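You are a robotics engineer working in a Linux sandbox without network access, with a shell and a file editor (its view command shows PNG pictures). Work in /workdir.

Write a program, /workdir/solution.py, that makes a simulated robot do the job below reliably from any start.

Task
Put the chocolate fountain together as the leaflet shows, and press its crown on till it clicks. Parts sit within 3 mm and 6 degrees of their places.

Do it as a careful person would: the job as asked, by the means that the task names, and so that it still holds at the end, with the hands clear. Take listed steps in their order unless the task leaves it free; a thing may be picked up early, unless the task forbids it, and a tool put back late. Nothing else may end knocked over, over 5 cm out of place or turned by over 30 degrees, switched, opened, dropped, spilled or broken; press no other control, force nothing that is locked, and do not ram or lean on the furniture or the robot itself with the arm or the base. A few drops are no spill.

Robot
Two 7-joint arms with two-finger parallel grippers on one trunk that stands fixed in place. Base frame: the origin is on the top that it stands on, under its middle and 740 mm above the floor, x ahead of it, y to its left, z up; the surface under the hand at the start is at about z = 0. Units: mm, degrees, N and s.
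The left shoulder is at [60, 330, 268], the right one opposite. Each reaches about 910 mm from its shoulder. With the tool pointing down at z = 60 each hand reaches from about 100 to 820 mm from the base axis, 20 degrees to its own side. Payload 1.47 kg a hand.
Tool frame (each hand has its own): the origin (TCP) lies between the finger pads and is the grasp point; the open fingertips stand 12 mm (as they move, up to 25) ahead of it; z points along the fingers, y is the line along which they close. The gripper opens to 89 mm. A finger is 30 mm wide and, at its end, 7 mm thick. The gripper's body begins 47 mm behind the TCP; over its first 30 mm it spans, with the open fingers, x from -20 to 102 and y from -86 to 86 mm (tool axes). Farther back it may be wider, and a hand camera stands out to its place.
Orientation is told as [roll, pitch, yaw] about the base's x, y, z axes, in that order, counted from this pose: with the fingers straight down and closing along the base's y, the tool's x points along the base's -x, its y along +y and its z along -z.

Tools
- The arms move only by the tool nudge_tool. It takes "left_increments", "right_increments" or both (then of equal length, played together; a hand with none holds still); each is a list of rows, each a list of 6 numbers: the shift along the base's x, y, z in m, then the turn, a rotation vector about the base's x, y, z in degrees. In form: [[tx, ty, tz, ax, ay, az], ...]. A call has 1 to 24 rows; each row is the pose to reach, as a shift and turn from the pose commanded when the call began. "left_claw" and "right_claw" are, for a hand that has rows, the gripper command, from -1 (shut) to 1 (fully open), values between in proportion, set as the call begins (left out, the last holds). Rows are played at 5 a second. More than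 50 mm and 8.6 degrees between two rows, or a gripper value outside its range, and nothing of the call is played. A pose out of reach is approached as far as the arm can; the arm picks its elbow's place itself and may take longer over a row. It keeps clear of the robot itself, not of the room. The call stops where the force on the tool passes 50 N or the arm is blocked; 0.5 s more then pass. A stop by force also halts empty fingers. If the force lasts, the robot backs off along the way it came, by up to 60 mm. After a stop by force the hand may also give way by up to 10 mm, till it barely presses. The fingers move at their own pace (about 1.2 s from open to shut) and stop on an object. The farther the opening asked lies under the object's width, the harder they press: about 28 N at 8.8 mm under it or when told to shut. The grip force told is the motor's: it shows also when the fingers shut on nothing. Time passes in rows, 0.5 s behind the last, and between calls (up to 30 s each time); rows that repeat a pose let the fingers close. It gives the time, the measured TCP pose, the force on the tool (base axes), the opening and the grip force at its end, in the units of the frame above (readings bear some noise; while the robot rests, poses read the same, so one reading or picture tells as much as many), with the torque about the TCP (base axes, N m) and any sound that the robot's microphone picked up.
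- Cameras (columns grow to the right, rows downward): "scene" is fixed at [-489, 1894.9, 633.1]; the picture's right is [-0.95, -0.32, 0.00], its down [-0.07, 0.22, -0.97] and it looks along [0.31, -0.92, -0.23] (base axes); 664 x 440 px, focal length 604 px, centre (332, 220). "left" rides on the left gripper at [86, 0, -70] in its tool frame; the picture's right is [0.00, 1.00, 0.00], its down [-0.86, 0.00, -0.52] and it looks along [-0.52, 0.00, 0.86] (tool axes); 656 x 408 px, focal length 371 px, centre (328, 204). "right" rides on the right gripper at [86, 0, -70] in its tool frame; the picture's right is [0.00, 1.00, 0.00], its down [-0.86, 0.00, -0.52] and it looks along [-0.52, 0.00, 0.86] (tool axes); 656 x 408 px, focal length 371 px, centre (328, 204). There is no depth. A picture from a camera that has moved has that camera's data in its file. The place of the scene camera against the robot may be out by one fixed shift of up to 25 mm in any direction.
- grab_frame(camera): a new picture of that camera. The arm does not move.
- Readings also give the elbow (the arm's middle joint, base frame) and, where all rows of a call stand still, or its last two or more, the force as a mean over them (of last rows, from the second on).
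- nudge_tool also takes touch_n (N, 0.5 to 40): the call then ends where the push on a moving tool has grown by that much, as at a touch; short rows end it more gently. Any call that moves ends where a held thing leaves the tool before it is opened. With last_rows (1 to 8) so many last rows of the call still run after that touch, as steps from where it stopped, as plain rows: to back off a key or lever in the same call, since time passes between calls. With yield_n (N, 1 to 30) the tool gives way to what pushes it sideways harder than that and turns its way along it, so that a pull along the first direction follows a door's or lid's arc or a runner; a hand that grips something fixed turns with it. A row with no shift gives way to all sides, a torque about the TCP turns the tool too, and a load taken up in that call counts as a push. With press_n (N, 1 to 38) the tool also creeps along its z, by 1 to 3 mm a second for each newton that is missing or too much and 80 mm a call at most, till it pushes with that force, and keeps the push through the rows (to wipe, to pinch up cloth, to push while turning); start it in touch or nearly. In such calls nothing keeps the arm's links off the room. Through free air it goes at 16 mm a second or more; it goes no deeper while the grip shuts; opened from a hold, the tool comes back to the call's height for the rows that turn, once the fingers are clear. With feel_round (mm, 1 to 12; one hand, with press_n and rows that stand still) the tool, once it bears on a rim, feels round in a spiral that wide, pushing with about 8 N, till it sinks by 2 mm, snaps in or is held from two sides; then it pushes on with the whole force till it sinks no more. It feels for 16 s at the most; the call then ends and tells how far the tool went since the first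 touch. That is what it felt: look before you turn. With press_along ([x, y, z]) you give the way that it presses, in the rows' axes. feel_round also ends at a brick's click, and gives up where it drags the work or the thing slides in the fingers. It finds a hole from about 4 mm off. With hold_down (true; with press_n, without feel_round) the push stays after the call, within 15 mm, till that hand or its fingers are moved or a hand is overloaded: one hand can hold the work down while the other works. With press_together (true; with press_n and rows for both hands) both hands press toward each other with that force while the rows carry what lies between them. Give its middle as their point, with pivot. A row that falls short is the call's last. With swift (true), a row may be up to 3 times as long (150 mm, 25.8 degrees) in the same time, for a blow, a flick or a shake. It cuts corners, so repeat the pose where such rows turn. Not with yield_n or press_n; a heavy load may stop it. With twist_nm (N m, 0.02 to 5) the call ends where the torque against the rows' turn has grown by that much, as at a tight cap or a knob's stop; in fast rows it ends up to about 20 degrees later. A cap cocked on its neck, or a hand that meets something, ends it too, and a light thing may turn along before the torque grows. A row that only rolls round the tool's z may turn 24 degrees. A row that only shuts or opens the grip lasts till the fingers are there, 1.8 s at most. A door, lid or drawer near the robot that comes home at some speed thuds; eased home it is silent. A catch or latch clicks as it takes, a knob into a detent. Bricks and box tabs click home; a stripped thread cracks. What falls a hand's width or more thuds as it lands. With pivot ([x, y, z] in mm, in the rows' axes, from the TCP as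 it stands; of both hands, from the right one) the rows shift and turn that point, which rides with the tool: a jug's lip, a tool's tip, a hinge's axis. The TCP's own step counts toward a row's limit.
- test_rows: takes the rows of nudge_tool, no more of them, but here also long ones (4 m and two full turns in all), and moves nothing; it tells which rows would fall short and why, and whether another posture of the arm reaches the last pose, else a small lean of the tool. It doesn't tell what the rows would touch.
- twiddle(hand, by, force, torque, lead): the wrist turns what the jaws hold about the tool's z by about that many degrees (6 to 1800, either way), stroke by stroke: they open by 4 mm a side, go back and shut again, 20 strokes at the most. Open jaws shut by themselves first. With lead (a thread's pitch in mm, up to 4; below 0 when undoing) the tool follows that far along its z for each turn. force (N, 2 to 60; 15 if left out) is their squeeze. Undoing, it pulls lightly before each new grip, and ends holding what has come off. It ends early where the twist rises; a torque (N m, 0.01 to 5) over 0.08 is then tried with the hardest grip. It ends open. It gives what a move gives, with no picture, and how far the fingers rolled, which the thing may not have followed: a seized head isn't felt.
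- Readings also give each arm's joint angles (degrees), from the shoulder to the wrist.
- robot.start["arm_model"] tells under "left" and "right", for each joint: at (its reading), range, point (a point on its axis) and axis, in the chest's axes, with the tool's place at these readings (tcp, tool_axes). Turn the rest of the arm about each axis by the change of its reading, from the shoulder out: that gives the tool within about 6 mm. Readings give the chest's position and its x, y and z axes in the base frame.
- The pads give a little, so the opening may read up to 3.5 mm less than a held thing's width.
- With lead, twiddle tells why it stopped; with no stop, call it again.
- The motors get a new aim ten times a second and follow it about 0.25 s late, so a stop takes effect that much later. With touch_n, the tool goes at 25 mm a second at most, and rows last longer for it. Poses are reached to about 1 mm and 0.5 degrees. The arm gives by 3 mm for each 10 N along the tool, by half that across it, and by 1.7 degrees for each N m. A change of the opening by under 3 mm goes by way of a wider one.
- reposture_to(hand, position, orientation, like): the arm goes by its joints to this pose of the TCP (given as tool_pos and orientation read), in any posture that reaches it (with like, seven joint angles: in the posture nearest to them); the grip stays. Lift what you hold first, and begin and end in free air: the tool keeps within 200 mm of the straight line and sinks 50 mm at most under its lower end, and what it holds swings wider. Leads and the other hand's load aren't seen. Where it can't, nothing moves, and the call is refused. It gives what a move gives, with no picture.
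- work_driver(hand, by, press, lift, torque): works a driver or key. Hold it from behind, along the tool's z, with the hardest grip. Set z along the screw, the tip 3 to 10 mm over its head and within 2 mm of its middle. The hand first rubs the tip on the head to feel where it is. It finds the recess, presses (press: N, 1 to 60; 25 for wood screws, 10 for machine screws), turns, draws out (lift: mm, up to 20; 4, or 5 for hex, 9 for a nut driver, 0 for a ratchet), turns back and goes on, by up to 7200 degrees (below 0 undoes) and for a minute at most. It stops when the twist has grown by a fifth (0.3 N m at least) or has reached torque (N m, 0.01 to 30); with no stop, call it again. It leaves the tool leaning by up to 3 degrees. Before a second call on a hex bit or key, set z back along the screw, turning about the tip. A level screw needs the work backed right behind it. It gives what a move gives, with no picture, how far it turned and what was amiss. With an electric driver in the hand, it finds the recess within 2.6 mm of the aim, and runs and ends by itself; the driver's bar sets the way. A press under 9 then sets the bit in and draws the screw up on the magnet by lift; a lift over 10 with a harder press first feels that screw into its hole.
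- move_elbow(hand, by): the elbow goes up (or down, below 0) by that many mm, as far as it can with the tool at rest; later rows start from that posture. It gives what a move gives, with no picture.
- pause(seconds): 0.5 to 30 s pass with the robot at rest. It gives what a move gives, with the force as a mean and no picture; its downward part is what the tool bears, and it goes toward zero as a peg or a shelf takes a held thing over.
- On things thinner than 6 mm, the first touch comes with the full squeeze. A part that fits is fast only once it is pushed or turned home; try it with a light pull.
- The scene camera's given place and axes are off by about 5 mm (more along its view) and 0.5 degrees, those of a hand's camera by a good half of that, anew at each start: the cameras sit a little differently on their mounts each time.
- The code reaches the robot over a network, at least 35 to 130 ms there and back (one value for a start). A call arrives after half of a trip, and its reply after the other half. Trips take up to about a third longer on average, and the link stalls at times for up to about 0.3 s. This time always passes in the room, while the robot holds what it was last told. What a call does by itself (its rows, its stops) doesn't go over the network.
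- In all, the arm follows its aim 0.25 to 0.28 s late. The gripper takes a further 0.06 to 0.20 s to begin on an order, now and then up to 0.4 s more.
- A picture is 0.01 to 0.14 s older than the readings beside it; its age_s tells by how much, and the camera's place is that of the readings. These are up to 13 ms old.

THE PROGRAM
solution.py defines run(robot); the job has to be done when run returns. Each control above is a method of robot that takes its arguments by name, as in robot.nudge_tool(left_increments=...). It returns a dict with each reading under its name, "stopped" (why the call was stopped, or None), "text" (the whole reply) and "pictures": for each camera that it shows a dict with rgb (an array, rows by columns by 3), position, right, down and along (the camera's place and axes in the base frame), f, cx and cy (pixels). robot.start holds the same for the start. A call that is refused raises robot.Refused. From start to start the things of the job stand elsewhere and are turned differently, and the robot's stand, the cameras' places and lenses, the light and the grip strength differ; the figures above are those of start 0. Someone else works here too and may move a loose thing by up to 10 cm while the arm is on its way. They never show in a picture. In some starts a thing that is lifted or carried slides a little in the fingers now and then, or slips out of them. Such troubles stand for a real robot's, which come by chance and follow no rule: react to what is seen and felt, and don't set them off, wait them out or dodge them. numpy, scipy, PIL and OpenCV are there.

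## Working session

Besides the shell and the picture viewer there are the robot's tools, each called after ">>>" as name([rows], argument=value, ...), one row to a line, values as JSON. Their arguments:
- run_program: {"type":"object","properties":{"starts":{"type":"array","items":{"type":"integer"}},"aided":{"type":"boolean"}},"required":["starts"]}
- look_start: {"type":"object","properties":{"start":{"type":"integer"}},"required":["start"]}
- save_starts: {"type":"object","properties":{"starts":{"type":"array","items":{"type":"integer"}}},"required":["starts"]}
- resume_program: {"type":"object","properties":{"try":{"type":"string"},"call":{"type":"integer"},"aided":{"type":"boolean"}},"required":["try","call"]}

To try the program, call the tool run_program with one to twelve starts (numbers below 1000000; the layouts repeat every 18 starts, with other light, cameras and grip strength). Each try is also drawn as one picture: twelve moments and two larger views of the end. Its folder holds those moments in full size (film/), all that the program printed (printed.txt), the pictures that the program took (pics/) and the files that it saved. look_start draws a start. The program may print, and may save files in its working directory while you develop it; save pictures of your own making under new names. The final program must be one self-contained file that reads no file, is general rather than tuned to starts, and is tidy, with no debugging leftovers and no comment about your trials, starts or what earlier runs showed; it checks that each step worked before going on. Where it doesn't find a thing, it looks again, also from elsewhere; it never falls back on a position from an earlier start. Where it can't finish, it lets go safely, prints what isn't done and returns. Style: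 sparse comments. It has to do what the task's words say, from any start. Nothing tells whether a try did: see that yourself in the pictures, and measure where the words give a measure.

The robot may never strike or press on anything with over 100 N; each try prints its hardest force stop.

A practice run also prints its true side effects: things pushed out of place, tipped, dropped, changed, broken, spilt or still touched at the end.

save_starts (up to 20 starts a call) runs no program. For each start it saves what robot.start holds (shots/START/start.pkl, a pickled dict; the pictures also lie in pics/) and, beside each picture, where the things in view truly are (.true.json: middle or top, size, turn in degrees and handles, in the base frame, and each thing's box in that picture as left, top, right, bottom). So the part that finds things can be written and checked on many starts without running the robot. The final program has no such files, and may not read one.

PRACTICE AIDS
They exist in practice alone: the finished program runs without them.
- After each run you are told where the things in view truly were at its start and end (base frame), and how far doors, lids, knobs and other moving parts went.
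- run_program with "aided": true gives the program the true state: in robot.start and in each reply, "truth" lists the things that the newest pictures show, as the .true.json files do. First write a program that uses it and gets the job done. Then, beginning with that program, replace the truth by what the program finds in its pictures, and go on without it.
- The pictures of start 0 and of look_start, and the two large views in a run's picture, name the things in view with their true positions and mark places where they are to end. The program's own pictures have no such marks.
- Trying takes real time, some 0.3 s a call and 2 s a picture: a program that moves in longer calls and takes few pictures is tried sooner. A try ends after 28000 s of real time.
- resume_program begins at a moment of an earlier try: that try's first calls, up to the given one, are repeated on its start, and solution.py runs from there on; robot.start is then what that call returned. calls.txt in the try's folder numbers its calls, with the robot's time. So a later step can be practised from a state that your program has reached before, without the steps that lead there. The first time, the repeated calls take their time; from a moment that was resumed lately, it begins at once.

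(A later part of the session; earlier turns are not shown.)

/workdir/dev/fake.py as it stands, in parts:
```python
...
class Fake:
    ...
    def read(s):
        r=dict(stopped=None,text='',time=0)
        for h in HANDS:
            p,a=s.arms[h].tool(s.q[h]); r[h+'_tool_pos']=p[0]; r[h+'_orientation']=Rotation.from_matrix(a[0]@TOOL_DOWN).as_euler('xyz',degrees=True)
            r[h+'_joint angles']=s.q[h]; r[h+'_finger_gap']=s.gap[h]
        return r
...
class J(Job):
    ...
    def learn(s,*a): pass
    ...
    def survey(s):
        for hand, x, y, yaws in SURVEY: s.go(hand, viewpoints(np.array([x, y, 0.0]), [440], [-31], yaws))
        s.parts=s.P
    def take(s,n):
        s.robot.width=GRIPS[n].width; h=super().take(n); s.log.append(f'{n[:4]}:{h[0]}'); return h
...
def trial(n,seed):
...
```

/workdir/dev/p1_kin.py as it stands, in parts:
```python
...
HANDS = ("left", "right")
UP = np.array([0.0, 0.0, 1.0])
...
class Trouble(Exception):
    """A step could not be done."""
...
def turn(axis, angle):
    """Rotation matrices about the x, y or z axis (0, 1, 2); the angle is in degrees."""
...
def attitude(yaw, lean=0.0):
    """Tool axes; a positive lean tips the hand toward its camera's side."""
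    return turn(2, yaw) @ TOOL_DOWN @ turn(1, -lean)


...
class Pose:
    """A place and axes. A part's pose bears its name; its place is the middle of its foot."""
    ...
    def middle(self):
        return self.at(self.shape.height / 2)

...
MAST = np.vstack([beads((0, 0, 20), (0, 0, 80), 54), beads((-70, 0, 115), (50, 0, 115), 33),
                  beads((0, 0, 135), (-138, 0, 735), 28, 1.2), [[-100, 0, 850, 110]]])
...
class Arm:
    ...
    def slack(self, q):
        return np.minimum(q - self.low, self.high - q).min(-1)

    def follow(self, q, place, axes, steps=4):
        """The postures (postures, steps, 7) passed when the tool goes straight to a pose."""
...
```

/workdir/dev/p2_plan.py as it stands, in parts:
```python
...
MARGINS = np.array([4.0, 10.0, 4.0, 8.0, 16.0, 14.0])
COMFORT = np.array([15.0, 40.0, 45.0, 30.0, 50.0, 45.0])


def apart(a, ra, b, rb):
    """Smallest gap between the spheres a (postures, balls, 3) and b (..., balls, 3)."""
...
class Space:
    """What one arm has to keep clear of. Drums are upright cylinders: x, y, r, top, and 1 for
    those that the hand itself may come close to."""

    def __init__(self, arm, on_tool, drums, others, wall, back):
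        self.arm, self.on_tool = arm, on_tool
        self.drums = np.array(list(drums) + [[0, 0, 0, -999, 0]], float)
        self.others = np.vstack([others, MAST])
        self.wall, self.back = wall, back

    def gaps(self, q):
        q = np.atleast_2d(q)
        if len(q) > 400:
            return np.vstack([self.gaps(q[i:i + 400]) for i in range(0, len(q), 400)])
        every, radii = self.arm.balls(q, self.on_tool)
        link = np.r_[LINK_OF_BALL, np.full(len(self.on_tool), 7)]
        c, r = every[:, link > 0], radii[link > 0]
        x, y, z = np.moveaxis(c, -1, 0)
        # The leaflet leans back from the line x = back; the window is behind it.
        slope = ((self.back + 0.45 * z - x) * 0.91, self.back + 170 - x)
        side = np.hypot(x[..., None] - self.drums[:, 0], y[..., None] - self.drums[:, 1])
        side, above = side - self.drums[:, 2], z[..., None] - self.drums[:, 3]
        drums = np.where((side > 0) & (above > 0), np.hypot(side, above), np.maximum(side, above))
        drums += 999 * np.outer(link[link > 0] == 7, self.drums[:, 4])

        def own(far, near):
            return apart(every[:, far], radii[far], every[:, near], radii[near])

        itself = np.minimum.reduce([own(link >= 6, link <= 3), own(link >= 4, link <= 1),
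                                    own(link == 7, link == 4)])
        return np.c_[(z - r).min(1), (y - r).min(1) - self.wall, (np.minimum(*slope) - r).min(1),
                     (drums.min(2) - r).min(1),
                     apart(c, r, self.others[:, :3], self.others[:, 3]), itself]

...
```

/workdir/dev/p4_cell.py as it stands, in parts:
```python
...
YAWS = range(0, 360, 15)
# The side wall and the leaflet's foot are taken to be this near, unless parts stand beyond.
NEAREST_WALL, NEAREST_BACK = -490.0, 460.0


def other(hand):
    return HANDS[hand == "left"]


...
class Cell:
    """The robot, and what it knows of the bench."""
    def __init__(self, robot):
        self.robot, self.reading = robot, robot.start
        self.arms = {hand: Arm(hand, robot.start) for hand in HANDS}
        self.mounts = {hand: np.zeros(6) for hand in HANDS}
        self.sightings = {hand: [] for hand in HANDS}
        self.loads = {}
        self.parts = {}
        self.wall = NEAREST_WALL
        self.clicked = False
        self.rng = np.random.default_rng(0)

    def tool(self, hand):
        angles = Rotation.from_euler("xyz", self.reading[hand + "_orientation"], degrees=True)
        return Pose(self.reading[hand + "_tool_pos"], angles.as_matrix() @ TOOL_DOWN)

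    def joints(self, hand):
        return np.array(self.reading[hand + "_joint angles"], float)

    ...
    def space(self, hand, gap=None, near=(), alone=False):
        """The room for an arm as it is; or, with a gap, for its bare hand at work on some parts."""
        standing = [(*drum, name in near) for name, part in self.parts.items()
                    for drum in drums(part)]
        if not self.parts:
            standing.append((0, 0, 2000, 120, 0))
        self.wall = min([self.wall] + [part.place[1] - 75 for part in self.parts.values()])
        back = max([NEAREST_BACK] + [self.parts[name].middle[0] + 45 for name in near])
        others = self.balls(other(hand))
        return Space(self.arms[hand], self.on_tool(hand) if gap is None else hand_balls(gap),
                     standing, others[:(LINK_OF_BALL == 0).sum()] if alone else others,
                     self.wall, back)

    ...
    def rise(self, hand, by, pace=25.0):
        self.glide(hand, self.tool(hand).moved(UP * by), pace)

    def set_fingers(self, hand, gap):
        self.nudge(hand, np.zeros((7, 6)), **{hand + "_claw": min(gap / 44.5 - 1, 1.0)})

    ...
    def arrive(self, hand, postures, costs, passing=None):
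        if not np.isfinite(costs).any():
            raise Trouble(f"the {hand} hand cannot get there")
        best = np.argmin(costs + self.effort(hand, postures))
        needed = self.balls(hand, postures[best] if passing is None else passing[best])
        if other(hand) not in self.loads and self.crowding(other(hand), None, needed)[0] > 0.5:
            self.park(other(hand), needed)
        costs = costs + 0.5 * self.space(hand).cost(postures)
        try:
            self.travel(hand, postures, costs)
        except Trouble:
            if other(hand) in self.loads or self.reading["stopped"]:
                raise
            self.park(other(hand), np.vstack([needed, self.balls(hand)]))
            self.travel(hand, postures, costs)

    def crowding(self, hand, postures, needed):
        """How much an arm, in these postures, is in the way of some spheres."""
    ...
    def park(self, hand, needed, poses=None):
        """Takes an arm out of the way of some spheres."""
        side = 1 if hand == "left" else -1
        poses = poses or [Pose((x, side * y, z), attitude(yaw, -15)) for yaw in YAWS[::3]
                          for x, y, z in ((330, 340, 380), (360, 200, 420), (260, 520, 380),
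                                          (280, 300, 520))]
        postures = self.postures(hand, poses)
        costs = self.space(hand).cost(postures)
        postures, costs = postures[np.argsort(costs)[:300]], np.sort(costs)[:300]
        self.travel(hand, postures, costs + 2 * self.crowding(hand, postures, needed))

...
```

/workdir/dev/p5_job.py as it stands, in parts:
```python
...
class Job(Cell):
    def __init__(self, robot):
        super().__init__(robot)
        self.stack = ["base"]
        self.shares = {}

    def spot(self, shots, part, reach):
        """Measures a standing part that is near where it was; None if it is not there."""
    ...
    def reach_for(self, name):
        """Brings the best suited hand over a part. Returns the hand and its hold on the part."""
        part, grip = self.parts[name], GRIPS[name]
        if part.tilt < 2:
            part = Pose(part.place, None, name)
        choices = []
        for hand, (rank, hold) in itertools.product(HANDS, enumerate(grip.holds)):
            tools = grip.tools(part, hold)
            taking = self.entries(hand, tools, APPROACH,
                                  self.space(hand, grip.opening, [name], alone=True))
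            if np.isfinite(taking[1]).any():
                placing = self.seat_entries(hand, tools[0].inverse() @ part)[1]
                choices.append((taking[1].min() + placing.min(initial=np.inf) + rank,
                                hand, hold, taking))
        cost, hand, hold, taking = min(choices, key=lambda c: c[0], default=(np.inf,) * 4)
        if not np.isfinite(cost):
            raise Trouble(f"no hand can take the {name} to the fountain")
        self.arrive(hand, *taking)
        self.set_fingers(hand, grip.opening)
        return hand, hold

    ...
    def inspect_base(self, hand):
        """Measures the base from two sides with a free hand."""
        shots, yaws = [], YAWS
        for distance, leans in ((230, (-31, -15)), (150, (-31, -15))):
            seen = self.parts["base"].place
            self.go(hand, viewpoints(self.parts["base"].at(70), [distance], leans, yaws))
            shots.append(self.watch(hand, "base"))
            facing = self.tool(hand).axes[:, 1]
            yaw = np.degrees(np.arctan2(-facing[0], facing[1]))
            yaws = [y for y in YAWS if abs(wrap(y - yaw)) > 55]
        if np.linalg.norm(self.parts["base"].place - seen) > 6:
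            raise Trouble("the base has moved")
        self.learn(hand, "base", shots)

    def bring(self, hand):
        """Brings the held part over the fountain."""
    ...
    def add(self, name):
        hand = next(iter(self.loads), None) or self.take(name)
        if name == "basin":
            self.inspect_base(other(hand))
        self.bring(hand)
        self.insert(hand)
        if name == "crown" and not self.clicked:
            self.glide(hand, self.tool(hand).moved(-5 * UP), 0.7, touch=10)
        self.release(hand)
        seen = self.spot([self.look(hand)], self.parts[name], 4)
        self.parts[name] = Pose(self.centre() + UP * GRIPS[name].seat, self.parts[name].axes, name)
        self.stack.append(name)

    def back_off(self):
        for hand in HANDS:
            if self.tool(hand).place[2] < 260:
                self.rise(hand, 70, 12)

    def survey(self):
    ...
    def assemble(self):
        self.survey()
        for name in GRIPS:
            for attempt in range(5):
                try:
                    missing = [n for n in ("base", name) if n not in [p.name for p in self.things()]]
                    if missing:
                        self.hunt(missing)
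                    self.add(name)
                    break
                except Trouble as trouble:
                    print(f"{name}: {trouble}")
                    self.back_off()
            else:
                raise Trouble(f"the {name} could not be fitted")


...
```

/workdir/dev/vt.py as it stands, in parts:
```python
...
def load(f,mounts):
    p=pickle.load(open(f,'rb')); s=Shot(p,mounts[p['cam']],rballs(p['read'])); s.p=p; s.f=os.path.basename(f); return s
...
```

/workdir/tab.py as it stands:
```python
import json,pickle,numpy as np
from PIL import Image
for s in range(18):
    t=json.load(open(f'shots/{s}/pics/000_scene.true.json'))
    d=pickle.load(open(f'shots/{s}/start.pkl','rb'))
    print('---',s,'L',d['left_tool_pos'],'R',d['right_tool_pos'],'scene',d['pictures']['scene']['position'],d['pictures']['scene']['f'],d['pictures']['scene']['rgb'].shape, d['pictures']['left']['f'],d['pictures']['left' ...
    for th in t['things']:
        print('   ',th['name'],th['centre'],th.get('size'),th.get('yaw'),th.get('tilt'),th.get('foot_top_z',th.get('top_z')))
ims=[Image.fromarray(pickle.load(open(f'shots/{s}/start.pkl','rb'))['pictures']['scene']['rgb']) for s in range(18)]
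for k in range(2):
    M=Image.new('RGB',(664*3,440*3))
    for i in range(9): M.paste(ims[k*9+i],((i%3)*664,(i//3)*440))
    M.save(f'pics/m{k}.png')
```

View /workdir/start0/pics/000_scene.png

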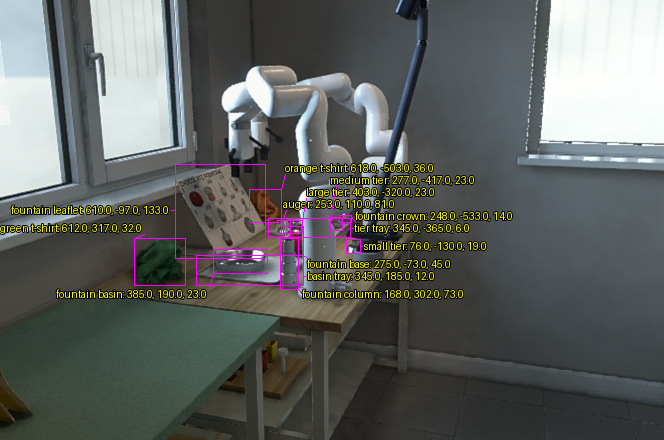

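```bash
cd /workdir; python tab.py 2>&1 | tail -n +151; python tab.py | grep leaflet
```

```text
    fountain crown [92.0, -189.0, 14.0] [54.0, 54.0, 28.0] -75.0 0 [0.0, 28.0]
    orange t-shirt [568.0, -403.0, 36.0] None None None 126.0
    fountain leaflet [560.0, 27.0, 133.0] [420.0, 193.0, 265.0] -90.0 0 [0.0, 265.0]
    tier tray [295.0, -265.0, 6.0] [260.0, 280.0, 12.0] -90.0 0 [0.0, 12.0]
    basin tray [282.0, 268.0, 12.0] [260.0, 280.0, 23.0] -85.0 0 [0.0, 23.0]
--- 12 L [451.7, 433.7, 362.5] R [386.0, -67.2, 331.3] scene [ -31.1  -71.9 1033.3] 417.5 (440, 664, 3) 370.8 (408, 656, 3) [60.0, 330.0, 0.0] [-0.1, 0.0, 268.1]
    fountain base [178.0, 132.0, 45.0] [144.0, 144.0, 90.0] 70.0 0 [0.0, 90.0]
    fountain basin [317.0, 360.0, 23.0] [172.0, 172.0, 37.0] -89.0 0 [4.0, 41.0]
    auger [196.0, 298.0, 81.0] [24.0, 24.0, 146.0] 93.0 0 [8.0, 154.0]
    fountain column [173.0, 394.0, 77.0] [52.0, 52.0, 146.0] -59.0 0 [4.0, 150.0]
    large tier [353.0, -120.0, 23.0] [128.0, 128.0, 38.0] 90.0 0 [4.0, 42.0]
    medium tier [227.0, -217.0, 23.0] [104.0, 104.0, 38.0] 90.0 0 [4.0, 42.0]
    small tier [215.0, -95.0, 23.0] [82.0, 82.0, 38.0] 90.0 0 [4.0, 42.0]
    fountain crown [333.0, 97.0, 14.0] [54.0, 54.0, 28.0] 2.0 0 [0.0, 28.0]
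    fountain leaflet [561.0, 103.0, 133.0] [420.0, 193.0, 265.0] -92.0 0 [0.0, 265.0]
    tier tray [295.0, -165.0, 6.0] [260.0, 280.0, 12.0] -90.0 0 [0.0, 12.0]
    green t-shirt [562.0, 517.0, 32.0] None None None 112.0
    basin tray [285.0, 377.0, 12.0] [260.0, 280.0, 23.0] -87.0 0 [0.0, 23.0]
    orange t-shirt [568.0, -303.0, 36.0] None None None 126.0
--- 13 L [442.5, 135.6, 286.1] R [433.9, -330.0, 286.2] scene [  48.1  -28.9 1126.3] 444.3 (440, 664, 3) 370.8 (408, 656, 3) [60.0, 330.0, 0.0] [0.2, 0.0, 268.2]
    fountain base [145.0, 22.0, 45.0] [144.0, 144.0, 90.0] 4.0 0 [0.0, 90.0]
    fountain basin [385.0, 290.0, 23.0] [172.0, 172.0, 37.0] 90.0 0 [4.0, 41.0]
    auger [253.0, 210.0, 81.0] [24.0, 24.0, 146.0] 90.0 0 [8.0, 154.0]
    fountain column [165.0, 288.0, 73.0] [52.0, 52.0, 146.0] -1.0 0 [0.0, 146.0]
    large tier [403.0, -220.0, 23.0] [128.0, 128.0, 38.0] 90.0 0 [4.0, 42.0]
    medium tier [316.0, 37.0, 19.0] [104.0, 104.0, 38.0] -175.0 0 [0.0, 38.0]
    small tier [101.0, -203.0, 19.0] [82.0, 82.0, 38.0] -81.0 0 [0.0, 38.0]
    fountain crown [451.0, -348.0, 18.0] [54.0, 54.0, 28.0] 57.0 0 [4.0, 32.0]
    fountain leaflet [611.0, 6.0, 133.0] [420.0, 193.0, 265.0] -92.0 0 [0.0, 265.0]
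    tier tray [345.0, -265.0, 6.0] [260.0, 280.0, 12.0] -90.0 0 [0.0, 12.0]
    orange t-shirt [618.0, -403.0, 36.0] None None None 126.0
    basin tray [345.0, 285.0, 12.0] [260.0, 280.0, 23.0] -90.0 0 [0.0, 23.0]
    green t-shirt [612.0, 417.0, 32.0] None None None 112.0
--- 14 L [435.7, 156.2, 286.5] R [344.0, -187.0, 370.3] scene [-130.3   24.1 1092.9] 604.4 (440, 664, 3) 370.8 (408, 656, 3) [60.0, 330.0, 0.0] [-0.1, 0.0, 268.0]
    fountain base [346.0, -26.0, 45.0] [144.0, 144.0, 90.0] -113.0 0 [0.0, 90.0]
    fountain basin [385.0, 240.0, 23.0] [172.0, 172.0, 37.0] 90.0 0 [4.0, 41.0]
    auger [253.0, 160.0, 81.0] [24.0, 24.0, 146.0] 90.0 0 [8.0, 154.0]
    fountain column [164.0, 247.0, 73.0] [52.0, 52.0, 146.0] -178.0 0 [0.0, 146.0]
    large tier [403.0, -270.0, 23.0] [128.0, 128.0, 38.0] 90.0 0 [4.0, 42.0]
    medium tier [277.0, -367.0, 23.0] [104.0, 104.0, 38.0] 90.0 0 [4.0, 42.0]
    small tier [139.0, -65.0, 19.0] [82.0, 82.0, 38.0] 41.0 0 [0.0, 38.0]
    fountain crown [455.0, -485.0, 14.0] [54.0, 54.0, 28.0] -96.0 0 [0.0, 28.0]
    fountain leaflet [599.0, 18.0, 133.0] [420.0, 193.0, 265.0] -89.0 0 [0.0, 265.0]
    basin tray [345.0, 235.0, 12.0] [260.0, 280.0, 23.0] -90.0 0 [0.0, 23.0]
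    green t-shirt [611.0, 367.0, 32.0] None None None 112.0
    tier tray [345.0, -315.0, 6.0] [260.0, 280.0, 12.0] -90.0 0 [0.0, 12.0]
--- 15 L [356.6, 294.9, 332.3] R [390.6, -28.6, 320.1] scene [  28.1  110.9 1033.9] 474.0 (440, 664, 3) 370.8 (408, 656, 3) [60.0, 330.0, 0.0] [-0.1, 0.1, 268.2]
    fountain base [403.0, 120.0, 45.0] [144.0, 144.0, 90.0] 173.0 0 [0.0, 90.0]
    fountain basin [350.0, 402.0, 23.0] [172.0, 172.0, 37.0] 87.0 0 [4.0, 41.0]
    auger [215.0, 329.0, 81.0] [24.0, 24.0, 146.0] 87.0 0 [8.0, 154.0]
    fountain column [200.0, 403.0, 77.0] [52.0, 52.0, 146.0] 173.0 0 [4.0, 150.0]
    large tier [403.0, -120.0, 23.0] [128.0, 128.0, 38.0] 90.0 0 [4.0, 42.0]
    medium tier [277.0, -217.0, 23.0] [104.0, 104.0, 38.0] 90.0 0 [4.0, 42.0]
    small tier [128.0, 37.0, 19.0] [82.0, 82.0, 38.0] 95.0 0 [0.0, 38.0]
    fountain crown [95.0, -165.0, 14.0] [54.0, 54.0, 28.0] -119.0 0 [0.0, 28.0]
    fountain leaflet [615.0, 101.0, 133.0] [420.0, 193.0, 265.0] -90.0 0 [0.0, 265.0]
    tier tray [345.0, -165.0, 6.0] [260.0, 280.0, 12.0] -90.0 0 [0.0, 12.0]
    basin tray [310.0, 399.0, 12.0] [260.0, 280.0, 23.0] -93.0 0 [0.0, 23.0]
--- 16 L [366.0, 139.1, 347.1] R [418.1, -198.2, 265.3] scene [  13.8   12.  1090.7] 604.4 (440, 664, 3) 370.8 (408, 656, 3) [60.0, 330.0, 0.0] [0.1, -0.1, 267.9]
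    fountain base [265.0, 37.0, 45.0] [144.0, 144.0, 90.0] 98.0 0 [0.0, 90.0]
    fountain basin [355.0, 289.0, 23.0] [172.0, 172.0, 37.0] 95.0 0 [4.0, 41.0]
    auger [231.0, 197.0, 81.0] [24.0, 24.0, 146.0] 95.0 0 [8.0, 154.0]
    fountain column [402.0, -15.0, 73.0] [52.0, 52.0, 146.0] 71.0 0 [0.0, 146.0]
    large tier [403.0, -220.0, 23.0] [128.0, 128.0, 38.0] 90.0 0 [4.0, 42.0]
    medium tier [277.0, -317.0, 23.0] [104.0, 104.0, 38.0] 90.0 0 [4.0, 42.0]
    small tier [265.0, -195.0, 23.0] [82.0, 82.0, 38.0] 90.0 0 [4.0, 42.0]
    fountain crown [427.0, -425.0, 14.0] [54.0, 54.0, 28.0] 177.0 0 [0.0, 28.0]
    tier tray [345.0, -265.0, 6.0] [260.0, 280.0, 12.0] -90.0 0 [0.0, 12.0]
    fountain leaflet [595.0, 10.0, 133.0] [420.0, 193.0, 265.0] -90.0 0 [0.0, 265.0]
    orange t-shirt [618.0, -403.0, 36.0] None None None 126.0
    basin tray [316.0, 280.0, 12.0] [260.0, 280.0, 23.0] -85.0 0 [0.0, 23.0]
--- 17 L [462.4, 13.3, 311.9] R [487.0, -441.4, 279.5] scene [ -25.4 -122.1 1073.8] 571.1 (440, 664, 3) 370.8 (408, 656, 3) [60.0, 330.0, 0.0] [0.1, -0.0, 267.9]
    fountain base [334.0, -55.0, 45.0] [144.0, 144.0, 90.0] 51.0 0 [0.0, 90.0]
    fountain basin [380.0, 219.0, 23.0] [172.0, 172.0, 37.0] 90.0 0 [4.0, 41.0]
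    auger [249.0, 138.0, 81.0] [24.0, 24.0, 146.0] 90.0 0 [8.0, 154.0]
    fountain column [290.0, 393.0, 73.0] [52.0, 52.0, 146.0] 94.0 0 [0.0, 146.0]
    large tier [403.0, -270.0, 23.0] [128.0, 128.0, 38.0] 90.0 0 [4.0, 42.0]
    medium tier [277.0, -367.0, 23.0] [104.0, 104.0, 38.0] 90.0 0 [4.0, 42.0]
    small tier [265.0, -245.0, 23.0] [82.0, 82.0, 38.0] 90.0 0 [4.0, 42.0]
    fountain crown [339.0, -472.0, 14.0] [54.0, 54.0, 28.0] 86.0 0 [0.0, 28.0]
    orange t-shirt [618.0, -453.0, 36.0] None None None 126.0
    fountain leaflet [613.0, -53.0, 133.0] [420.0, 193.0, 265.0] -91.0 0 [0.0, 265.0]
    tier tray [345.0, -315.0, 6.0] [260.0, 280.0, 12.0] -90.0 0 [0.0, 12.0]
    basin tray [340.0, 214.0, 12.0] [260.0, 280.0, 23.0] -90.0 0 [0.0, 23.0]
    fountain leaflet [610.0, -97.0, 133.0] [420.0, 193.0, 265.0] -88.0 0 [0.0, 265.0]
    fountain leaflet [603.0, 85.0, 133.0] [420.0, 193.0, 265.0] -92.0 0 [0.0, 265.0]
    fountain leaflet [611.0, 40.0, 133.0] [420.0, 193.0, 265.0] -88.0 0 [0.0, 265.0]
    fountain leaflet [603.0, -55.0, 133.0] [420.0, 193.0, 265.0] -89.0 0 [0.0, 265.0]
    fountain leaflet [609.0, -10.0, 133.0] [420.0, 193.0, 265.0] -94.0 0 [0.0, 265.0]
    fountain leaflet [609.0, -89.0, 133.0] [420.0, 193.0, 265.0] -87.0 0 [0.0, 265.0]
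    fountain leaflet [600.0, -18.0, 133.0] [420.0, 193.0, 265.0] -89.0 0 [0.0, 265.0]
    fountain leaflet [600.0, -151.0, 133.0] [420.0, 193.0, 265.0] -91.0 0 [0.0, 265.0]
    fountain leaflet [613.0, 99.0, 133.0] [420.0, 193.0, 265.0] -92.0 0 [0.0, 265.0]
    fountain leaflet [610.0, 160.0, 133.0] [420.0, 193.0, 265.0] -87.0 0 [0.0, 265.0]
    fountain leaflet [597.0, 38.0, 133.0] [420.0, 193.0, 265.0] -86.0 0 [0.0, 265.0]
    fountain leaflet [560.0, 27.0, 133.0] [420.0, 193.0, 265.0] -90.0 0 [0.0, 265.0]
    fountain leaflet [561.0, 103.0, 133.0] [420.0, 193.0, 265.0] -92.0 0 [0.0, 265.0]
    fountain leaflet [611.0, 6.0, 133.0] [420.0, 193.0, 265.0] -92.0 0 [0.0, 265.0]
    fountain leaflet [599.0, 18.0, 133.0] [420.0, 193.0, 265.0] -89.0 0 [0.0, 265.0]
    fountain leaflet [615.0, 101.0, 133.0] [420.0, 193.0, 265.0] -90.0 0 [0.0, 265.0]
    fountain leaflet [595.0, 10.0, 133.0] [420.0, 193.0, 265.0] -90.0 0 [0.0, 265.0]
    fountain leaflet [613.0, -53.0, 133.0] [420.0, 193.0, 265.0] -91.0 0 [0.0, 265.0]
```

```bash
cd /workdir; python - <<'E'
import re
p=open('dev/p2_plan.py').read()
p=p.replace('''    """What one arm has to keep clear of. Drums are upright cylinders: x, y, r, top, and 1 for
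    those that the hand itself may come close to."""

    def __init__(self, arm, on_tool, drums, others, wall, back):
        self.arm, self.on_tool = arm, on_tool
        self.drums = np.array(list(drums) + [[0, 0, 0, -999, 0]], float)
        self.others = np.vstack([others, MAST])
        self.wall, self.back = wall, back
''','''    """What one arm has to keep clear of. Drums are upright cylinders: x, y, r, top, and 1 for
    those that the hand itself may come close to. Spots are places where parts have stood."""

    def __init__(self, arm, on_tool, drums, others, spots):
        self.arm, self.on_tool = arm, on_tool
        self.drums = np.array(list(drums) + [[0, 0, 0, -999, 0]], float)
        self.others = np.vstack([others, MAST])
        self.wall = min([NEAREST_WALL] + [y - 75 for _, y in spots])
        self.bays = [(x + 45, y) for x, y in spots if x + 45 > NEAREST_BACK]
''')
p=p.replace('''        # The leaflet leans back from the line x = back; the window is behind it.
        slope = ((self.back + 0.45 * z - x) * 0.91, self.back + 170 - x)
''','''        back = NEAREST_BACK
        for bay_x, bay_y in self.bays:
            back = np.maximum(back, bay_x - np.maximum(np.abs(y - bay_y) - 110, 0))
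        # The leaflet leans back from the line x = back; the window is behind it.
        slope = ((back + 0.45 * z - x) * 0.91, back + 170 - x)
''')
p=p.replace('''COMFORT = np.array([15.0, 40.0, 45.0, 30.0, 50.0, 45.0])
''','''COMFORT = np.array([15.0, 40.0, 45.0, 30.0, 50.0, 45.0])
# The side wall and the leaflet's foot are taken to be this near, unless parts stand beyond.
NEAREST_WALL, NEAREST_BACK = -490.0, 460.0
''')
open('dev/p2_plan.py','w').write(p)
p=open('dev/p4_cell.py').read()
p=p.replace('''# The side wall and the leaflet's foot are taken to be this near, unless parts stand beyond.
NEAREST_WALL, NEAREST_BACK = -490.0, 460.0
''','')
p=p.replace("        self.wall = NEAREST_WALL\n","        self.spots = set()\n")
p=p.replace('''        self.wall = min([self.wall] + [part.place[1] - 75 for part in self.parts.values()])
        back = max([NEAREST_BACK] + [self.parts[name].middle[0] + 45 for name in near])
''','''        self.spots |= {tuple(part.middle[:2].round(-1)) for part in self.parts.values()}
''')
p=p.replace("                     self.wall, back)","                     self.spots)")
p=p.replace('''        if other(hand) not in self.loads and self.crowding(other(hand), None, needed)[0] > 0.5:''','''        if self.crowding(other(hand), None, needed)[0] > 0.5:''')
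p=p.replace('''            if other(hand) in self.loads or self.reading["stopped"]:''','''            if self.reading["stopped"]:''')
p=p.replace('''        poses = poses or [Pose((x, side * y, z), attitude(yaw, -15)) for yaw in YAWS[::3]
                          for x, y, z in ((330, 340, 380), (360, 200, 420), (260, 520, 380),
                                          (280, 300, 520))]
''','''        facing = self.loads[hand].axes.T if hand in self.loads else attitude(0, -15)
        poses = poses or [Pose((x, side * y, z), turn(2, yaw) @ facing) for yaw in YAWS[::3]
                          for x, y, z in ((330, 340, 380), (360, 200, 420), (260, 520, 380),
                                          (280, 300, 520))]
''')
open('dev/p4_cell.py','w').write(p)
p=open('dev/p5_job.py').read()
p=p.replace('''                choices.append((taking[1].min() + placing.min(initial=np.inf) + rank,
''','''                across = max(part.place[1] * (-1 if hand == "left" else 1), 0) / 150
                choices.append((taking[1].min() + placing.min(initial=np.inf) + rank + across,
''')
p=p.replace('''            if self.tool(hand).place[2] < 260:
                self.rise(hand, 70, 12)
''','''            tool, space = self.tool(hand), self.space(hand)
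            way = self.arms[hand].follow(self.joints(hand), tool.place + UP * 200, tool.axes, 10)[0]
''')
open('dev/p5_job.py','w').write(p)
E
grep -n "def back_off" -A8 dev/p5_job.py
```

```text
294:    def back_off(self):
295-        for hand in HANDS:
296-            tool, space = self.tool(hand), self.space(hand)
297-            way = self.arms[hand].follow(self.joints(hand), tool.place + UP * 200, tool.axes, 10)[0]
298-
299-    def survey(self):
300-        shots = {hand: [] for hand in HANDS}
301-        for hand, side in zip(HANDS, (1, -1)):
302-            self.set_fingers(hand, 89)
```

```bash
cd /workdir; python - <<'E'
p=open('dev/p5_job.py').read()
a=p.index('    def back_off(self):'); b=p.index('    def survey(self):')
p=p[:a]+p[b:]
p=p.replace('''        hand = next(iter(self.loads), None) or self.take(name)
        if name == "basin":
            self.inspect_base(other(hand))
''','''        hand = next(iter(self.loads), None)
        if not self.measured:
            self.inspect_base(other(hand) if hand else HANDS[self.parts["base"].place[1] < 60])
        hand = hand or self.take(name)
''')
p=p.replace('''        self.shares = {}
''','''        self.shares = {}
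        self.measured = False
''')
p=p.replace('''        self.learn(hand, "base", shots)
''','''        self.learn(hand, "base", shots)
        self.measured = True
''')
p=p.replace('''                    raise Trouble("the base has moved")
            else:''','''                    self.measured = False
                    raise Trouble("the base has moved")
            else:''')
p=p.replace("                    self.back_off()\n","                    for hand in HANDS:\n                        self.back_off(hand)\n")
p=p.replace('HANDS[self.parts["base"].place[1] < 60]','HANDS[int(self.parts["base"].place[1] < 60)]')
open('dev/p5_job.py','w').write(p)
p=open('dev/p4_cell.py').read()
p=p.replace('''    def set_fingers(self''','''    def back_off(self, hand):
        """Lifts a hand straight up till it is clear of the parts, as far as its arm allows."""
        arm, space, tool, q, by = self.arms[hand], self.space(hand), self.tool(hand), self.joints(hand), 0
        while by < 240 and space.gaps(q)[0, [0, 3]].min() < 25:
            q = arm.follow(q, tool.place + UP * (by + 20), tool.axes, 1)[0, 0]
            if arm.slack(q) < 5:
                break
            by += 20
        if by:
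            self.rise(hand, by, 12)

    def set_fingers(self''')
open('dev/p4_cell.py','w').write(p)
E
(OMP_NUM_THREADS=1 python dev/fake.py "range(0,18,2)" 0 > /tmp/a.txt 2>&1 &  OMP_NUM_THREADS=1 python dev/fake.py "range(1,18,2)" 0 > /tmp/b.txt 2>&1; wait); cat /tmp/a.txt /tmp/b.txt
```

```text
0 0 ok 9s moves 41 via1 via1 0.1 basi:l Pr via1 0.0 via1 0.1 auge:l 0.0 0.2 Pl via2 colu:r 0.0 via2 0.4 larg:r 0.0 via1 0.0 via1 medi:r 0.0 Pl via1 0.2 Pr via2 smal:l 0.0 via1 0.9 crow:r 0.0 Pl via1 via1
2 0 ok 7s moves 32 via2 0.6 basi:l Pr 0.0 via1 0.6 auge:l 0.0 via1 0.5 colu:l 0.0 0.2 Pl larg:r 0.0 Pl via1 0.0 medi:r 0.0 via1 0.2 via1 smal:r 0.0 via1 0.1 crow:r 0.0 via1
4 0 ok 8s moves 38 0.6 basi:l Pr via1 0.0 via1 0.4 auge:l 0.0 via1 0.2 Pl via1 colu:r 0.0 via1 0.6 larg:r 0.0 via1 0.0 medi:r 0.0 Pl via1 0.1 Pr via1 via1 smal:l 0.0 Pr via1 0.7 Pl crow:r 0.0 Pl via1
6 0 ok 7s moves 31 via1 0.2 Pr basi:l Pr 0.0 0.5 auge:l 0.0 via1 0.3 colu:l 0.0 via1 0.4 Pl larg:r 0.0 Pl via1 0.0 medi:r 0.0 via1 0.6 via1 smal:r 0.0 via1 1.4 crow:r 0.0
auger: the left arm finds no way
auger: the left arm finds no way
auger: the left arm finds no way
auger: the left arm finds no way
auger: the left arm finds no way
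8 0 FAIL the auger could not be fitted 35s moves 18 0.4 via1 basi:l Pr 0.0 via1 1.5 via1 auge:l 0.0 Pr 0.0 Pr 0.0 Pr 0.0 Pr 0.0 Pr
auger: the left arm finds no way
auger: the left arm finds no way
auger: the left arm finds no way
auger: the left arm finds no way
auger: the left arm finds no way
10 0 FAIL the auger could not be fitted 36s moves 18 via1 0.6 basi:l Pr 0.1 via1 1.6 via1 auge:l 0.0 Pr 0.0 Pr 0.0 Pr 0.0 Pr 0.0 Pr
  !! limit right [ 13.4  23.7  65.1 139.2 -45.6  78.  173. ]
small tier: the right hand fell short
  !! limit right [ 13.4  23.7  65.1 139.2 -45.6  78.  173. ]
small tier: the right hand fell short
  !! limit right [ 13.4  23.7  65.1 139.2 -45.6  78.  173. ]
small tier: the right hand fell short
  !! limit right [ 13.4  23.7  65.1 139.2 -45.6  78.  173. ]
small tier: the right hand fell short
  !! limit right [ 13.4  23.7  65.1 139.2 -45.6  78.  173. ]
small tier: the right hand fell short
12 0 FAIL the small tier could not be fitted 10s moves 41 via1 Pr 0.8 via1 basi:l Pr 1.0 via1 0.1 Pl via2 via2 auge:r 0.0 Pl via1 0.8 Pr via1 colu:l 0.0 via1 0.0 Pl larg:r 0.0 Pl 0.0 medi:r 0.0 Pl via1 0.3 via1 0.3 0.3 0.3 0.3
14 0 ok 8s moves 35 via1 0.2 basi:l Pr 0.0 0.4 auge:l 0.0 0.0 Pl via2 colu:r 0.0 via1 0.4 larg:r 0.0 Pl via1 0.0 medi:r 0.0 via1 0.4 via1 smal:r 0.0 via1 1.0 via2 crow:r 0.0 via2
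16 0 ok 7s moves 36 via2 0.6 basi:l Pr via1 0.0 via1 0.8 auge:l 0.0 via1 0.0 Pl colu:r 0.0 via1 0.2 larg:r 0.0 Pl via1 0.0 via1 medi:r 0.0 via1 0.1 via1 smal:r 0.0 via1 1.3 via1 crow:r 0.0 via1
auger: the left arm finds no way
auger: the left arm finds no way
auger: the left arm finds no way
auger: the left arm finds no way
auger: the left arm finds no way
1 0 FAIL the auger could not be fitted 35s moves 18 via1 0.6 via1 basi:l Pr 0.0 1.5 via1 auge:l 0.0 Pr 0.0 Pr 0.0 Pr 0.0 Pr 0.0 Pr
3 0 ok 6s moves 32 via1 0.4 Pr basi:l Pr 0.0 via1 0.7 auge:l 0.0 via1 2.7 colu:l 0.0 0.2 Pl larg:r 0.0 via1 0.0 medi:r 0.0 Pl via1 0.1 via1 smal:r 0.0 via1 0.1 crow:r 0.0 via1
5 0 ok 7s moves 32 via1 0.2 Pr basi:l Pr 0.0 0.2 auge:l 0.0 Pr 0.0 colu:l 0.0 via1 0.5 Pl larg:r 0.0 Pl via1 0.0 medi:r 0.0 via1 0.1 via1 smal:r 0.0 via1 0.1 crow:r 0.0 via1
7 0 ok 8s moves 36 0.0 Pr basi:l Pr via1 0.0 Pr via1 via1 0.0 auge:l 0.0 Pr 0.4 colu:l 0.0 Pr 0.0 Pl via1 via1 larg:r 0.0 via1 0.0 medi:r 0.0 via1 0.0 via1 smal:r 0.0 via1 0.4 crow:r 0.0 via1
basin: the left arm finds no way
basin: the left arm finds no way
basin: the left arm finds no way
basin: the left arm finds no way
basin: the left arm finds no way
9 0 FAIL the basin could not be fitted 35s moves 18 0.3 via1 basi:l Pr 1.0 Pr Pr 1.0 Pr Pr 1.0 Pr Pr 1.0 Pr Pr 1.0 Pr
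basin: the left arm finds no way
basin: the left arm finds no way
basin: the left arm finds no way
basin: the left arm finds no way
basin: the left arm finds no way
11 0 FAIL the basin could not be fitted 6s moves 21 via1 via1 0.8 Pr via1 basi:l Pr 0.0 Pr Pr 0.0 Pr Pr 0.0 Pr Pr 0.0 Pr Pr 0.0 Pr
basin: the left arm finds no way
basin: the left arm finds no way
basin: the left arm finds no way
basin: the left arm finds no way
basin: the left arm finds no way
13 0 FAIL the basin could not be fitted 6s moves 18 via1 0.3 basi:l Pr 0.4 Pr Pr 0.4 Pr Pr 0.4 Pr Pr 0.4 Pr Pr 0.4 Pr
auger: the left arm finds no way
auger: the left arm finds no way
auger: the left arm finds no way
auger: the left arm finds no way
auger: the left arm finds no way
15 0 FAIL the auger could not be fitted 34s moves 18 via1 0.6 basi:l Pr 0.0 1.7 via2 auge:l 0.0 Pr 0.0 Pr 0.0 Pr 0.0 Pr 0.0 Pr
17 0 ok 7s moves 31 0.2 Pr basi:l Pr via1 0.0 0.3 auge:l 0.0 via1 0.0 colu:l 0.0 0.8 Pl larg:r 0.0 Pl via1 0.0 medi:r 0.0 via1 0.3 via1 smal:r 0.0 via1 0.1 crow:r 0.0 via1
```

```bash
cd /workdir; cat > dev/d1.py <<'E'
import sys
sys.argv=['x']
exec(open('/workdir/dev/fake.py').read().split("if __name__")[0])
import os
n=int(os.environ['N'])
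_r=Space.route
def route(s,a,b,rng,t=180):
    o=_r(s,a,b,rng,t)
    if o is None:
        print('noroute',a,s.gaps(a),'\n     ->',b,s.gaps(b), s.arm.tool([a,b])[0].ravel(),'free tilt',_r(s,a,b,rng,180) is not None)
    return o
Space.route=route
_t=Cell.travel
def travel(s,h,Q,c):
    try: _t(s,h,Q,c)
    except Trouble as e:
        print(e,'finite',np.isfinite(c).sum(),'of',len(c),'other',s.joints(other(h)),s.tool(other(h)).place); s.cnt=getattr(s,'cnt',0)+1
        if s.cnt>1: raise SystemExit
        raise
Cell.travel=travel
trial(n,0)
E
for n in 8 9 11 13; do N=$n OMP_NUM_THREADS=1 python dev/d1.py 2>&1 | head -30; done
```

```text
noroute [ 71.2 -43.6 -38.1 143.3 153.9 -75.2 138.7] [[ 81.  676.  225.4  81.6 228.5  75. ]] 
     -> [ 18.4 -19.8  19.6 127.2   6.9  71.6  19.7] [[118.  507.  140.3  25.  166.8 195.5]] [241.  321.  241.4 349.   80.  278.4] free tilt True
noroute [ 71.2 -43.6 -38.1 143.3 153.9 -75.2 138.7] [[ 81.  676.  225.4  81.6 228.5  75. ]] 
     -> [ 18.4 -19.8  19.6 127.2   6.9  71.6  79.7] [[118.  518.5 142.2  25.  166.8 195.5]] [241.  321.  241.4 349.   80.  278.4] free tilt True
noroute [ 71.2 -43.6 -38.1 143.3 153.9 -75.2 138.7] [[ 81.  676.  225.4  81.6 228.5  75. ]] 
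     -> [ -0.  -23.2  35.  126.9  13.7  72.9  43.6] [[118.  507.  140.3  25.  159.6 194.3]] [241.  321.  241.4 349.   80.  278.4] free tilt True
noroute [ 71.2 -43.6 -38.1 143.3 153.9 -75.2 138.7] [[ 81.  676.  225.4  81.6 228.5  75. ]] 
     -> [ -7.2 -25.5  40.6 126.7  17.   73.8  -4.3] [[118.  498.  142.2  25.  145.9 193.4]] [241.  321.  241.4 349.   80.  278.4] free tilt True
noroute [ 71.2 -43.6 -38.1 143.3 153.9 -75.2 138.7] [[ 81.  676.  225.4  81.6 228.5  75. ]] 
     -> [ 41.3 -18.5  -0.4 127.3  -0.1  71.2  -4. ] [[118.  477.7 142.2  25.  124.5 195.9]] [241.  321.  241.4 349.   80.  278.4] free tilt True
noroute [ 71.2 -43.6 -38.1 143.3 153.9 -75.2 138.7] [[ 81.  676.  225.4  81.6 228.5  75. ]] 
     -> [ 41.3 -18.5  -0.4 127.3  -0.1  71.2  56. ] [[118.  507.  140.3  25.  159.6 195.9]] [241.  321.  241.4 349.   80.  278.4] free tilt True
the left arm finds no way finite 78 of 100 other [-58.9 -35.6  58.8 129.4  52.7  87.   56. ] [ 411.4 -152.9  247.2]
noroute [ 71.2 -43.6 -38.1 143.3 153.9 -75.2 138.7] [[ 81.  676.  225.4  81.6 228.5  75. ]] 
     -> [ 18.4 -19.8  19.6 127.2   6.9  71.6  19.7] [[118.  507.  140.3  25.  155.2 195.5]] [241.  321.  241.4 349.   80.  278.4] free tilt True
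noroute [ 71.2 -43.6 -38.1 143.3 153.9 -75.2 138.7] [[ 81.  676.  225.4  81.6 228.5  75. ]] 
     -> [ 18.4 -19.8  19.6 127.2   6.9  71.6  79.7] [[118.  518.5 142.2  25.  155.2 195.5]] [241.  321.  241.4 349.   80.  278.4] free tilt True
noroute [ 71.2 -43.6 -38.1 143.3 153.9 -75.2 138.7] [[ 81.  676.  225.4  81.6 228.5  75. ]] 
     -> [ -0.  -23.2  35.  126.9  13.7  72.9  43.6] [[118.  507.  140.3  25.  148.2 194.3]] [241.  321.  241.4 349.   80.  278.4] free tilt True
noroute [ 71.2 -43.6 -38.1 143.3 153.9 -75.2 138.7] [[ 81.  676.  225.4  81.6 228.5  75. ]] 
     -> [ -7.2 -25.5  40.6 126.7  17.   73.8  -4.3] [[118.  498.  142.2  25.  144.4 193.4]] [241.  321.  241.4 349.   80.  278.4] free tilt True
noroute [ 71.2 -43.6 -38.1 143.3 153.9 -75.2 138.7] [[ 81.  676.  225.4  81.6 228.5  75. ]] 
     -> [ 41.3 -18.5  -0.4 127.3  -0.1  71.2  -4. ] [[118.  477.7 142.2  25.  147.4 195.9]] [241.  321.  241.4 349.   80.  278.4] free tilt True
noroute [ 71.2 -43.6 -38.1 143.3 153.9 -75.2 138.7] [[ 81.  676.  225.4  81.6 228.5  75. ]] 
     -> [ 41.3 -18.5  -0.4 127.3  -0.1  71.2  56. ] [[118.  507.  140.3  25.  159.3 195.9]] [241.  321.  241.4 349.   80.  278.4] free tilt True
the left arm finds no way finite 78 of 100 other [-35.  -47.6  38.5 114.9  17.6  93.2  44. ] [ 360. -200.  420.]
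noroute [  99.1   28.2 -121.6  152.2   32.6   48.4 -138.8] [[ 80.  633.5  44.   96.4 175.6 150.9]] 
     -> [ 144.1   45.  -115.7  146.7 -135.3  -65.  -107.8] [[116.  532.2 220.9  29.   78.5  96. ]] [365.  465.  113.9 193.  138.  149.9] free tilt True
noroute [  99.1   28.2 -121.6  152.2   32.6   48.4 -138.8] [[ 80.  633.5  44.   96.4 175.6 150.9]] 
     -> [ 144.1   45.  -115.7  146.7 -135.3  -65.   -47.8] [[116.  532.2 220.2  29.   77.6  66.3]] [365.  465.  113.9 193.  138.  149.9] free tilt True
noroute [  99.1   28.2 -121.6  152.2   32.6   48.4 -138.8] [[ 80.  633.5  44.   96.4 175.6 150.9]] 
     -> [ 144.1   45.  -115.7  146.7 -135.3  -65.    12.2] [[116.  532.2 219.9  29.   79.   94.7]] [365.  465.  113.9 193.  138.  149.9] free tilt True
noroute [  99.1   28.2 -121.6  152.2   32.6   48.4 -138.8] [[ 80.  633.5  44.   96.4 175.6 150.9]] 
     -> [ 140.5   51.3 -115.4  147.7 -131.2  -69.5  -83.5] [[116.  536.4 220.9  29.   71.   73.1]] [365.  465.  113.9 193.  138.  149.9] free tilt True
noroute [  99.1   28.2 -121.6  152.2   32.6   48.4 -138.8] [[ 80.  633.5  44.   96.4 175.6 150.9]] 
     -> [ 140.5   51.3 -115.4  147.7 -131.2  -69.5  -23.5] [[116.  536.4 219.9  29.   71.   94.2]] [365.  465.  113.9 193.  138.  149.9] free tilt True
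noroute [  99.1   28.2 -121.6  152.2   32.6   48.4 -138.8] [[ 80.  633.5  44.   96.4 175.6 150.9]] 
     -> [ 140.5   51.3 -115.4  147.7 -131.2  -69.5 -143.5] [[116.  536.4 220.2  29.   71.   95.7]] [365.  465.  113.9 193.  138.  149.9] free tilt True
the left arm finds no way finite 89 of 100 other [ -2.3 -49.3  27.9 151.7  47.   78.3  80. ] [255.4 -94.9 247.2]
noroute [  99.1   28.2 -121.6  152.2   32.6   48.4 -138.8] [[ 80.  633.5  44.   96.4 175.6 150.9]] 
     -> [ 144.1   45.  -115.7  146.7 -135.3  -65.  -107.8] [[116.  532.2 220.9  29.   78.5  96. ]] [365.  465.  113.9 193.  138.  149.9] free tilt True
noroute [  99.1   28.2 -121.6  152.2   32.6   48.4 -138.8] [[ 80.  633.5  44.   96.4 175.6 150.9]] 
     -> [ 144.1   45.  -115.7  146.7 -135.3  -65.   -47.8] [[116.  532.2 220.2  29.   77.6  66.3]] [365.  465.  113.9 193.  138.  149.9] free tilt True
noroute [  99.1   28.2 -121.6  152.2   32.6   48.4 -138.8] [[ 80.  633.5  44.   96.4 175.6 150.9]] 
     -> [ 144.1   45.  -115.7  146.7 -135.3  -65.    12.2] [[116.  532.2 219.9  29.   79.   94.7]] [365.  465.  113.9 193.  138.  149.9] free tilt True
noroute [  99.1   28.2 -121.6  152.2   32.6   48.4 -138.8] [[ 80.  633.5  44.   96.4 175.6 150.9]] 
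     -> [ 140.5   51.3 -115.4  147.7 -131.2  -69.5  -83.5] [[116.  536.4 220.9  29.   71.   73.1]] [365.  465.  113.9 193.  138.  149.9] free tilt True
noroute [  99.1   28.2 -121.6  152.2   32.6   48.4 -138.8] [[ 80.  633.5  44.   96.4 175.6 150.9]] 
     -> [ 140.5   51.3 -115.4  147.7 -131.2  -69.5  -23.5] [[116.  536.4 219.9  29.   71.   94.2]] [365.  465.  113.9 193.  138.  149.9] free tilt True
noroute [  99.1   28.2 -121.6  152.2   32.6   48.4 -138.8] [[ 80.  633.5  44.   96.4 175.6 150.9]] 
     -> [ 140.5   51.3 -115.4  147.7 -131.2  -69.5 -143.5] [[116.  536.4 220.2  29.   71.   95.7]] [365.  465.  113.9 193.  138.  149.9] free tilt True
the left arm finds no way finite 89 of 100 other [-16.1 -38.7  31.1 115.6   6.5  90.1  56. ] [ 360. -200.  420.]
the left arm finds no way finite 0 of 100 other [-47.6 -34.6  49.7 132.3  40.3  94.8  32. ] [ 340.5 -175.5  247.2]
the left arm finds no way finite 0 of 100 other [-35.  -47.6  38.6 114.9  17.6  93.2  44. ] [ 360. -200.  420.]
the left arm finds no way finite 0 of 100 other [-47.  -43.   50.8 134.6  46.   99.4  32. ] [ 315.5 -148.5  247.2]
the left arm finds no way finite 0 of 100 other [-35.  -47.6  38.6 114.9  17.6  93.2  44. ] [ 360. -200.  420.]
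```

```bash
cd /workdir; cat > dev/d2.py <<'E'
import pickle,glob,sys
for f in sorted(glob.glob('/workdir/dev/p[0-9]*.py')): exec(open(f).read())
from PIL import Image
ims=[]
for n in (13,7,11,12):
    d=pickle.load(open(f'/workdir/shots/{n}/start.pkl','rb')); p=d['pictures']['scene']; im=cv2.resize(p['rgb'],None,fx=3,fy=3,interpolation=cv2.INTER_CUBIC)
    A=np.array([p['right'],p['down'],p['along']]).T
    for x,y,z,r in MAST[:14]:
        c=(np.array([x,y,z])-p['position'])@A; uv=(np.array([p['cx'],p['cy']])+p['f']*c[:2]/c[2])*3
        cv2.circle(im,tuple(uv.astype(int)),int(3*p['f']*r/c[2]),(255,0,0),1)
    c=(np.array([60,0,60])-p['position'])@A; uv=((np.array([p['cx'],p['cy']])+p['f']*c[:2]/c[2])*3).astype(int)
    im=np.pad(im,((400,400),(400,400),(0,0))); ims.append(im[uv[1]+400-300:uv[1]+400+300,uv[0]:uv[0]+800])
Image.fromarray(np.vstack([np.hstack(ims[:2]),np.hstack(ims[2:])])).save('/workdir/pics/mast.png')
E
python dev/d2.py
```

```text
(no output)
```

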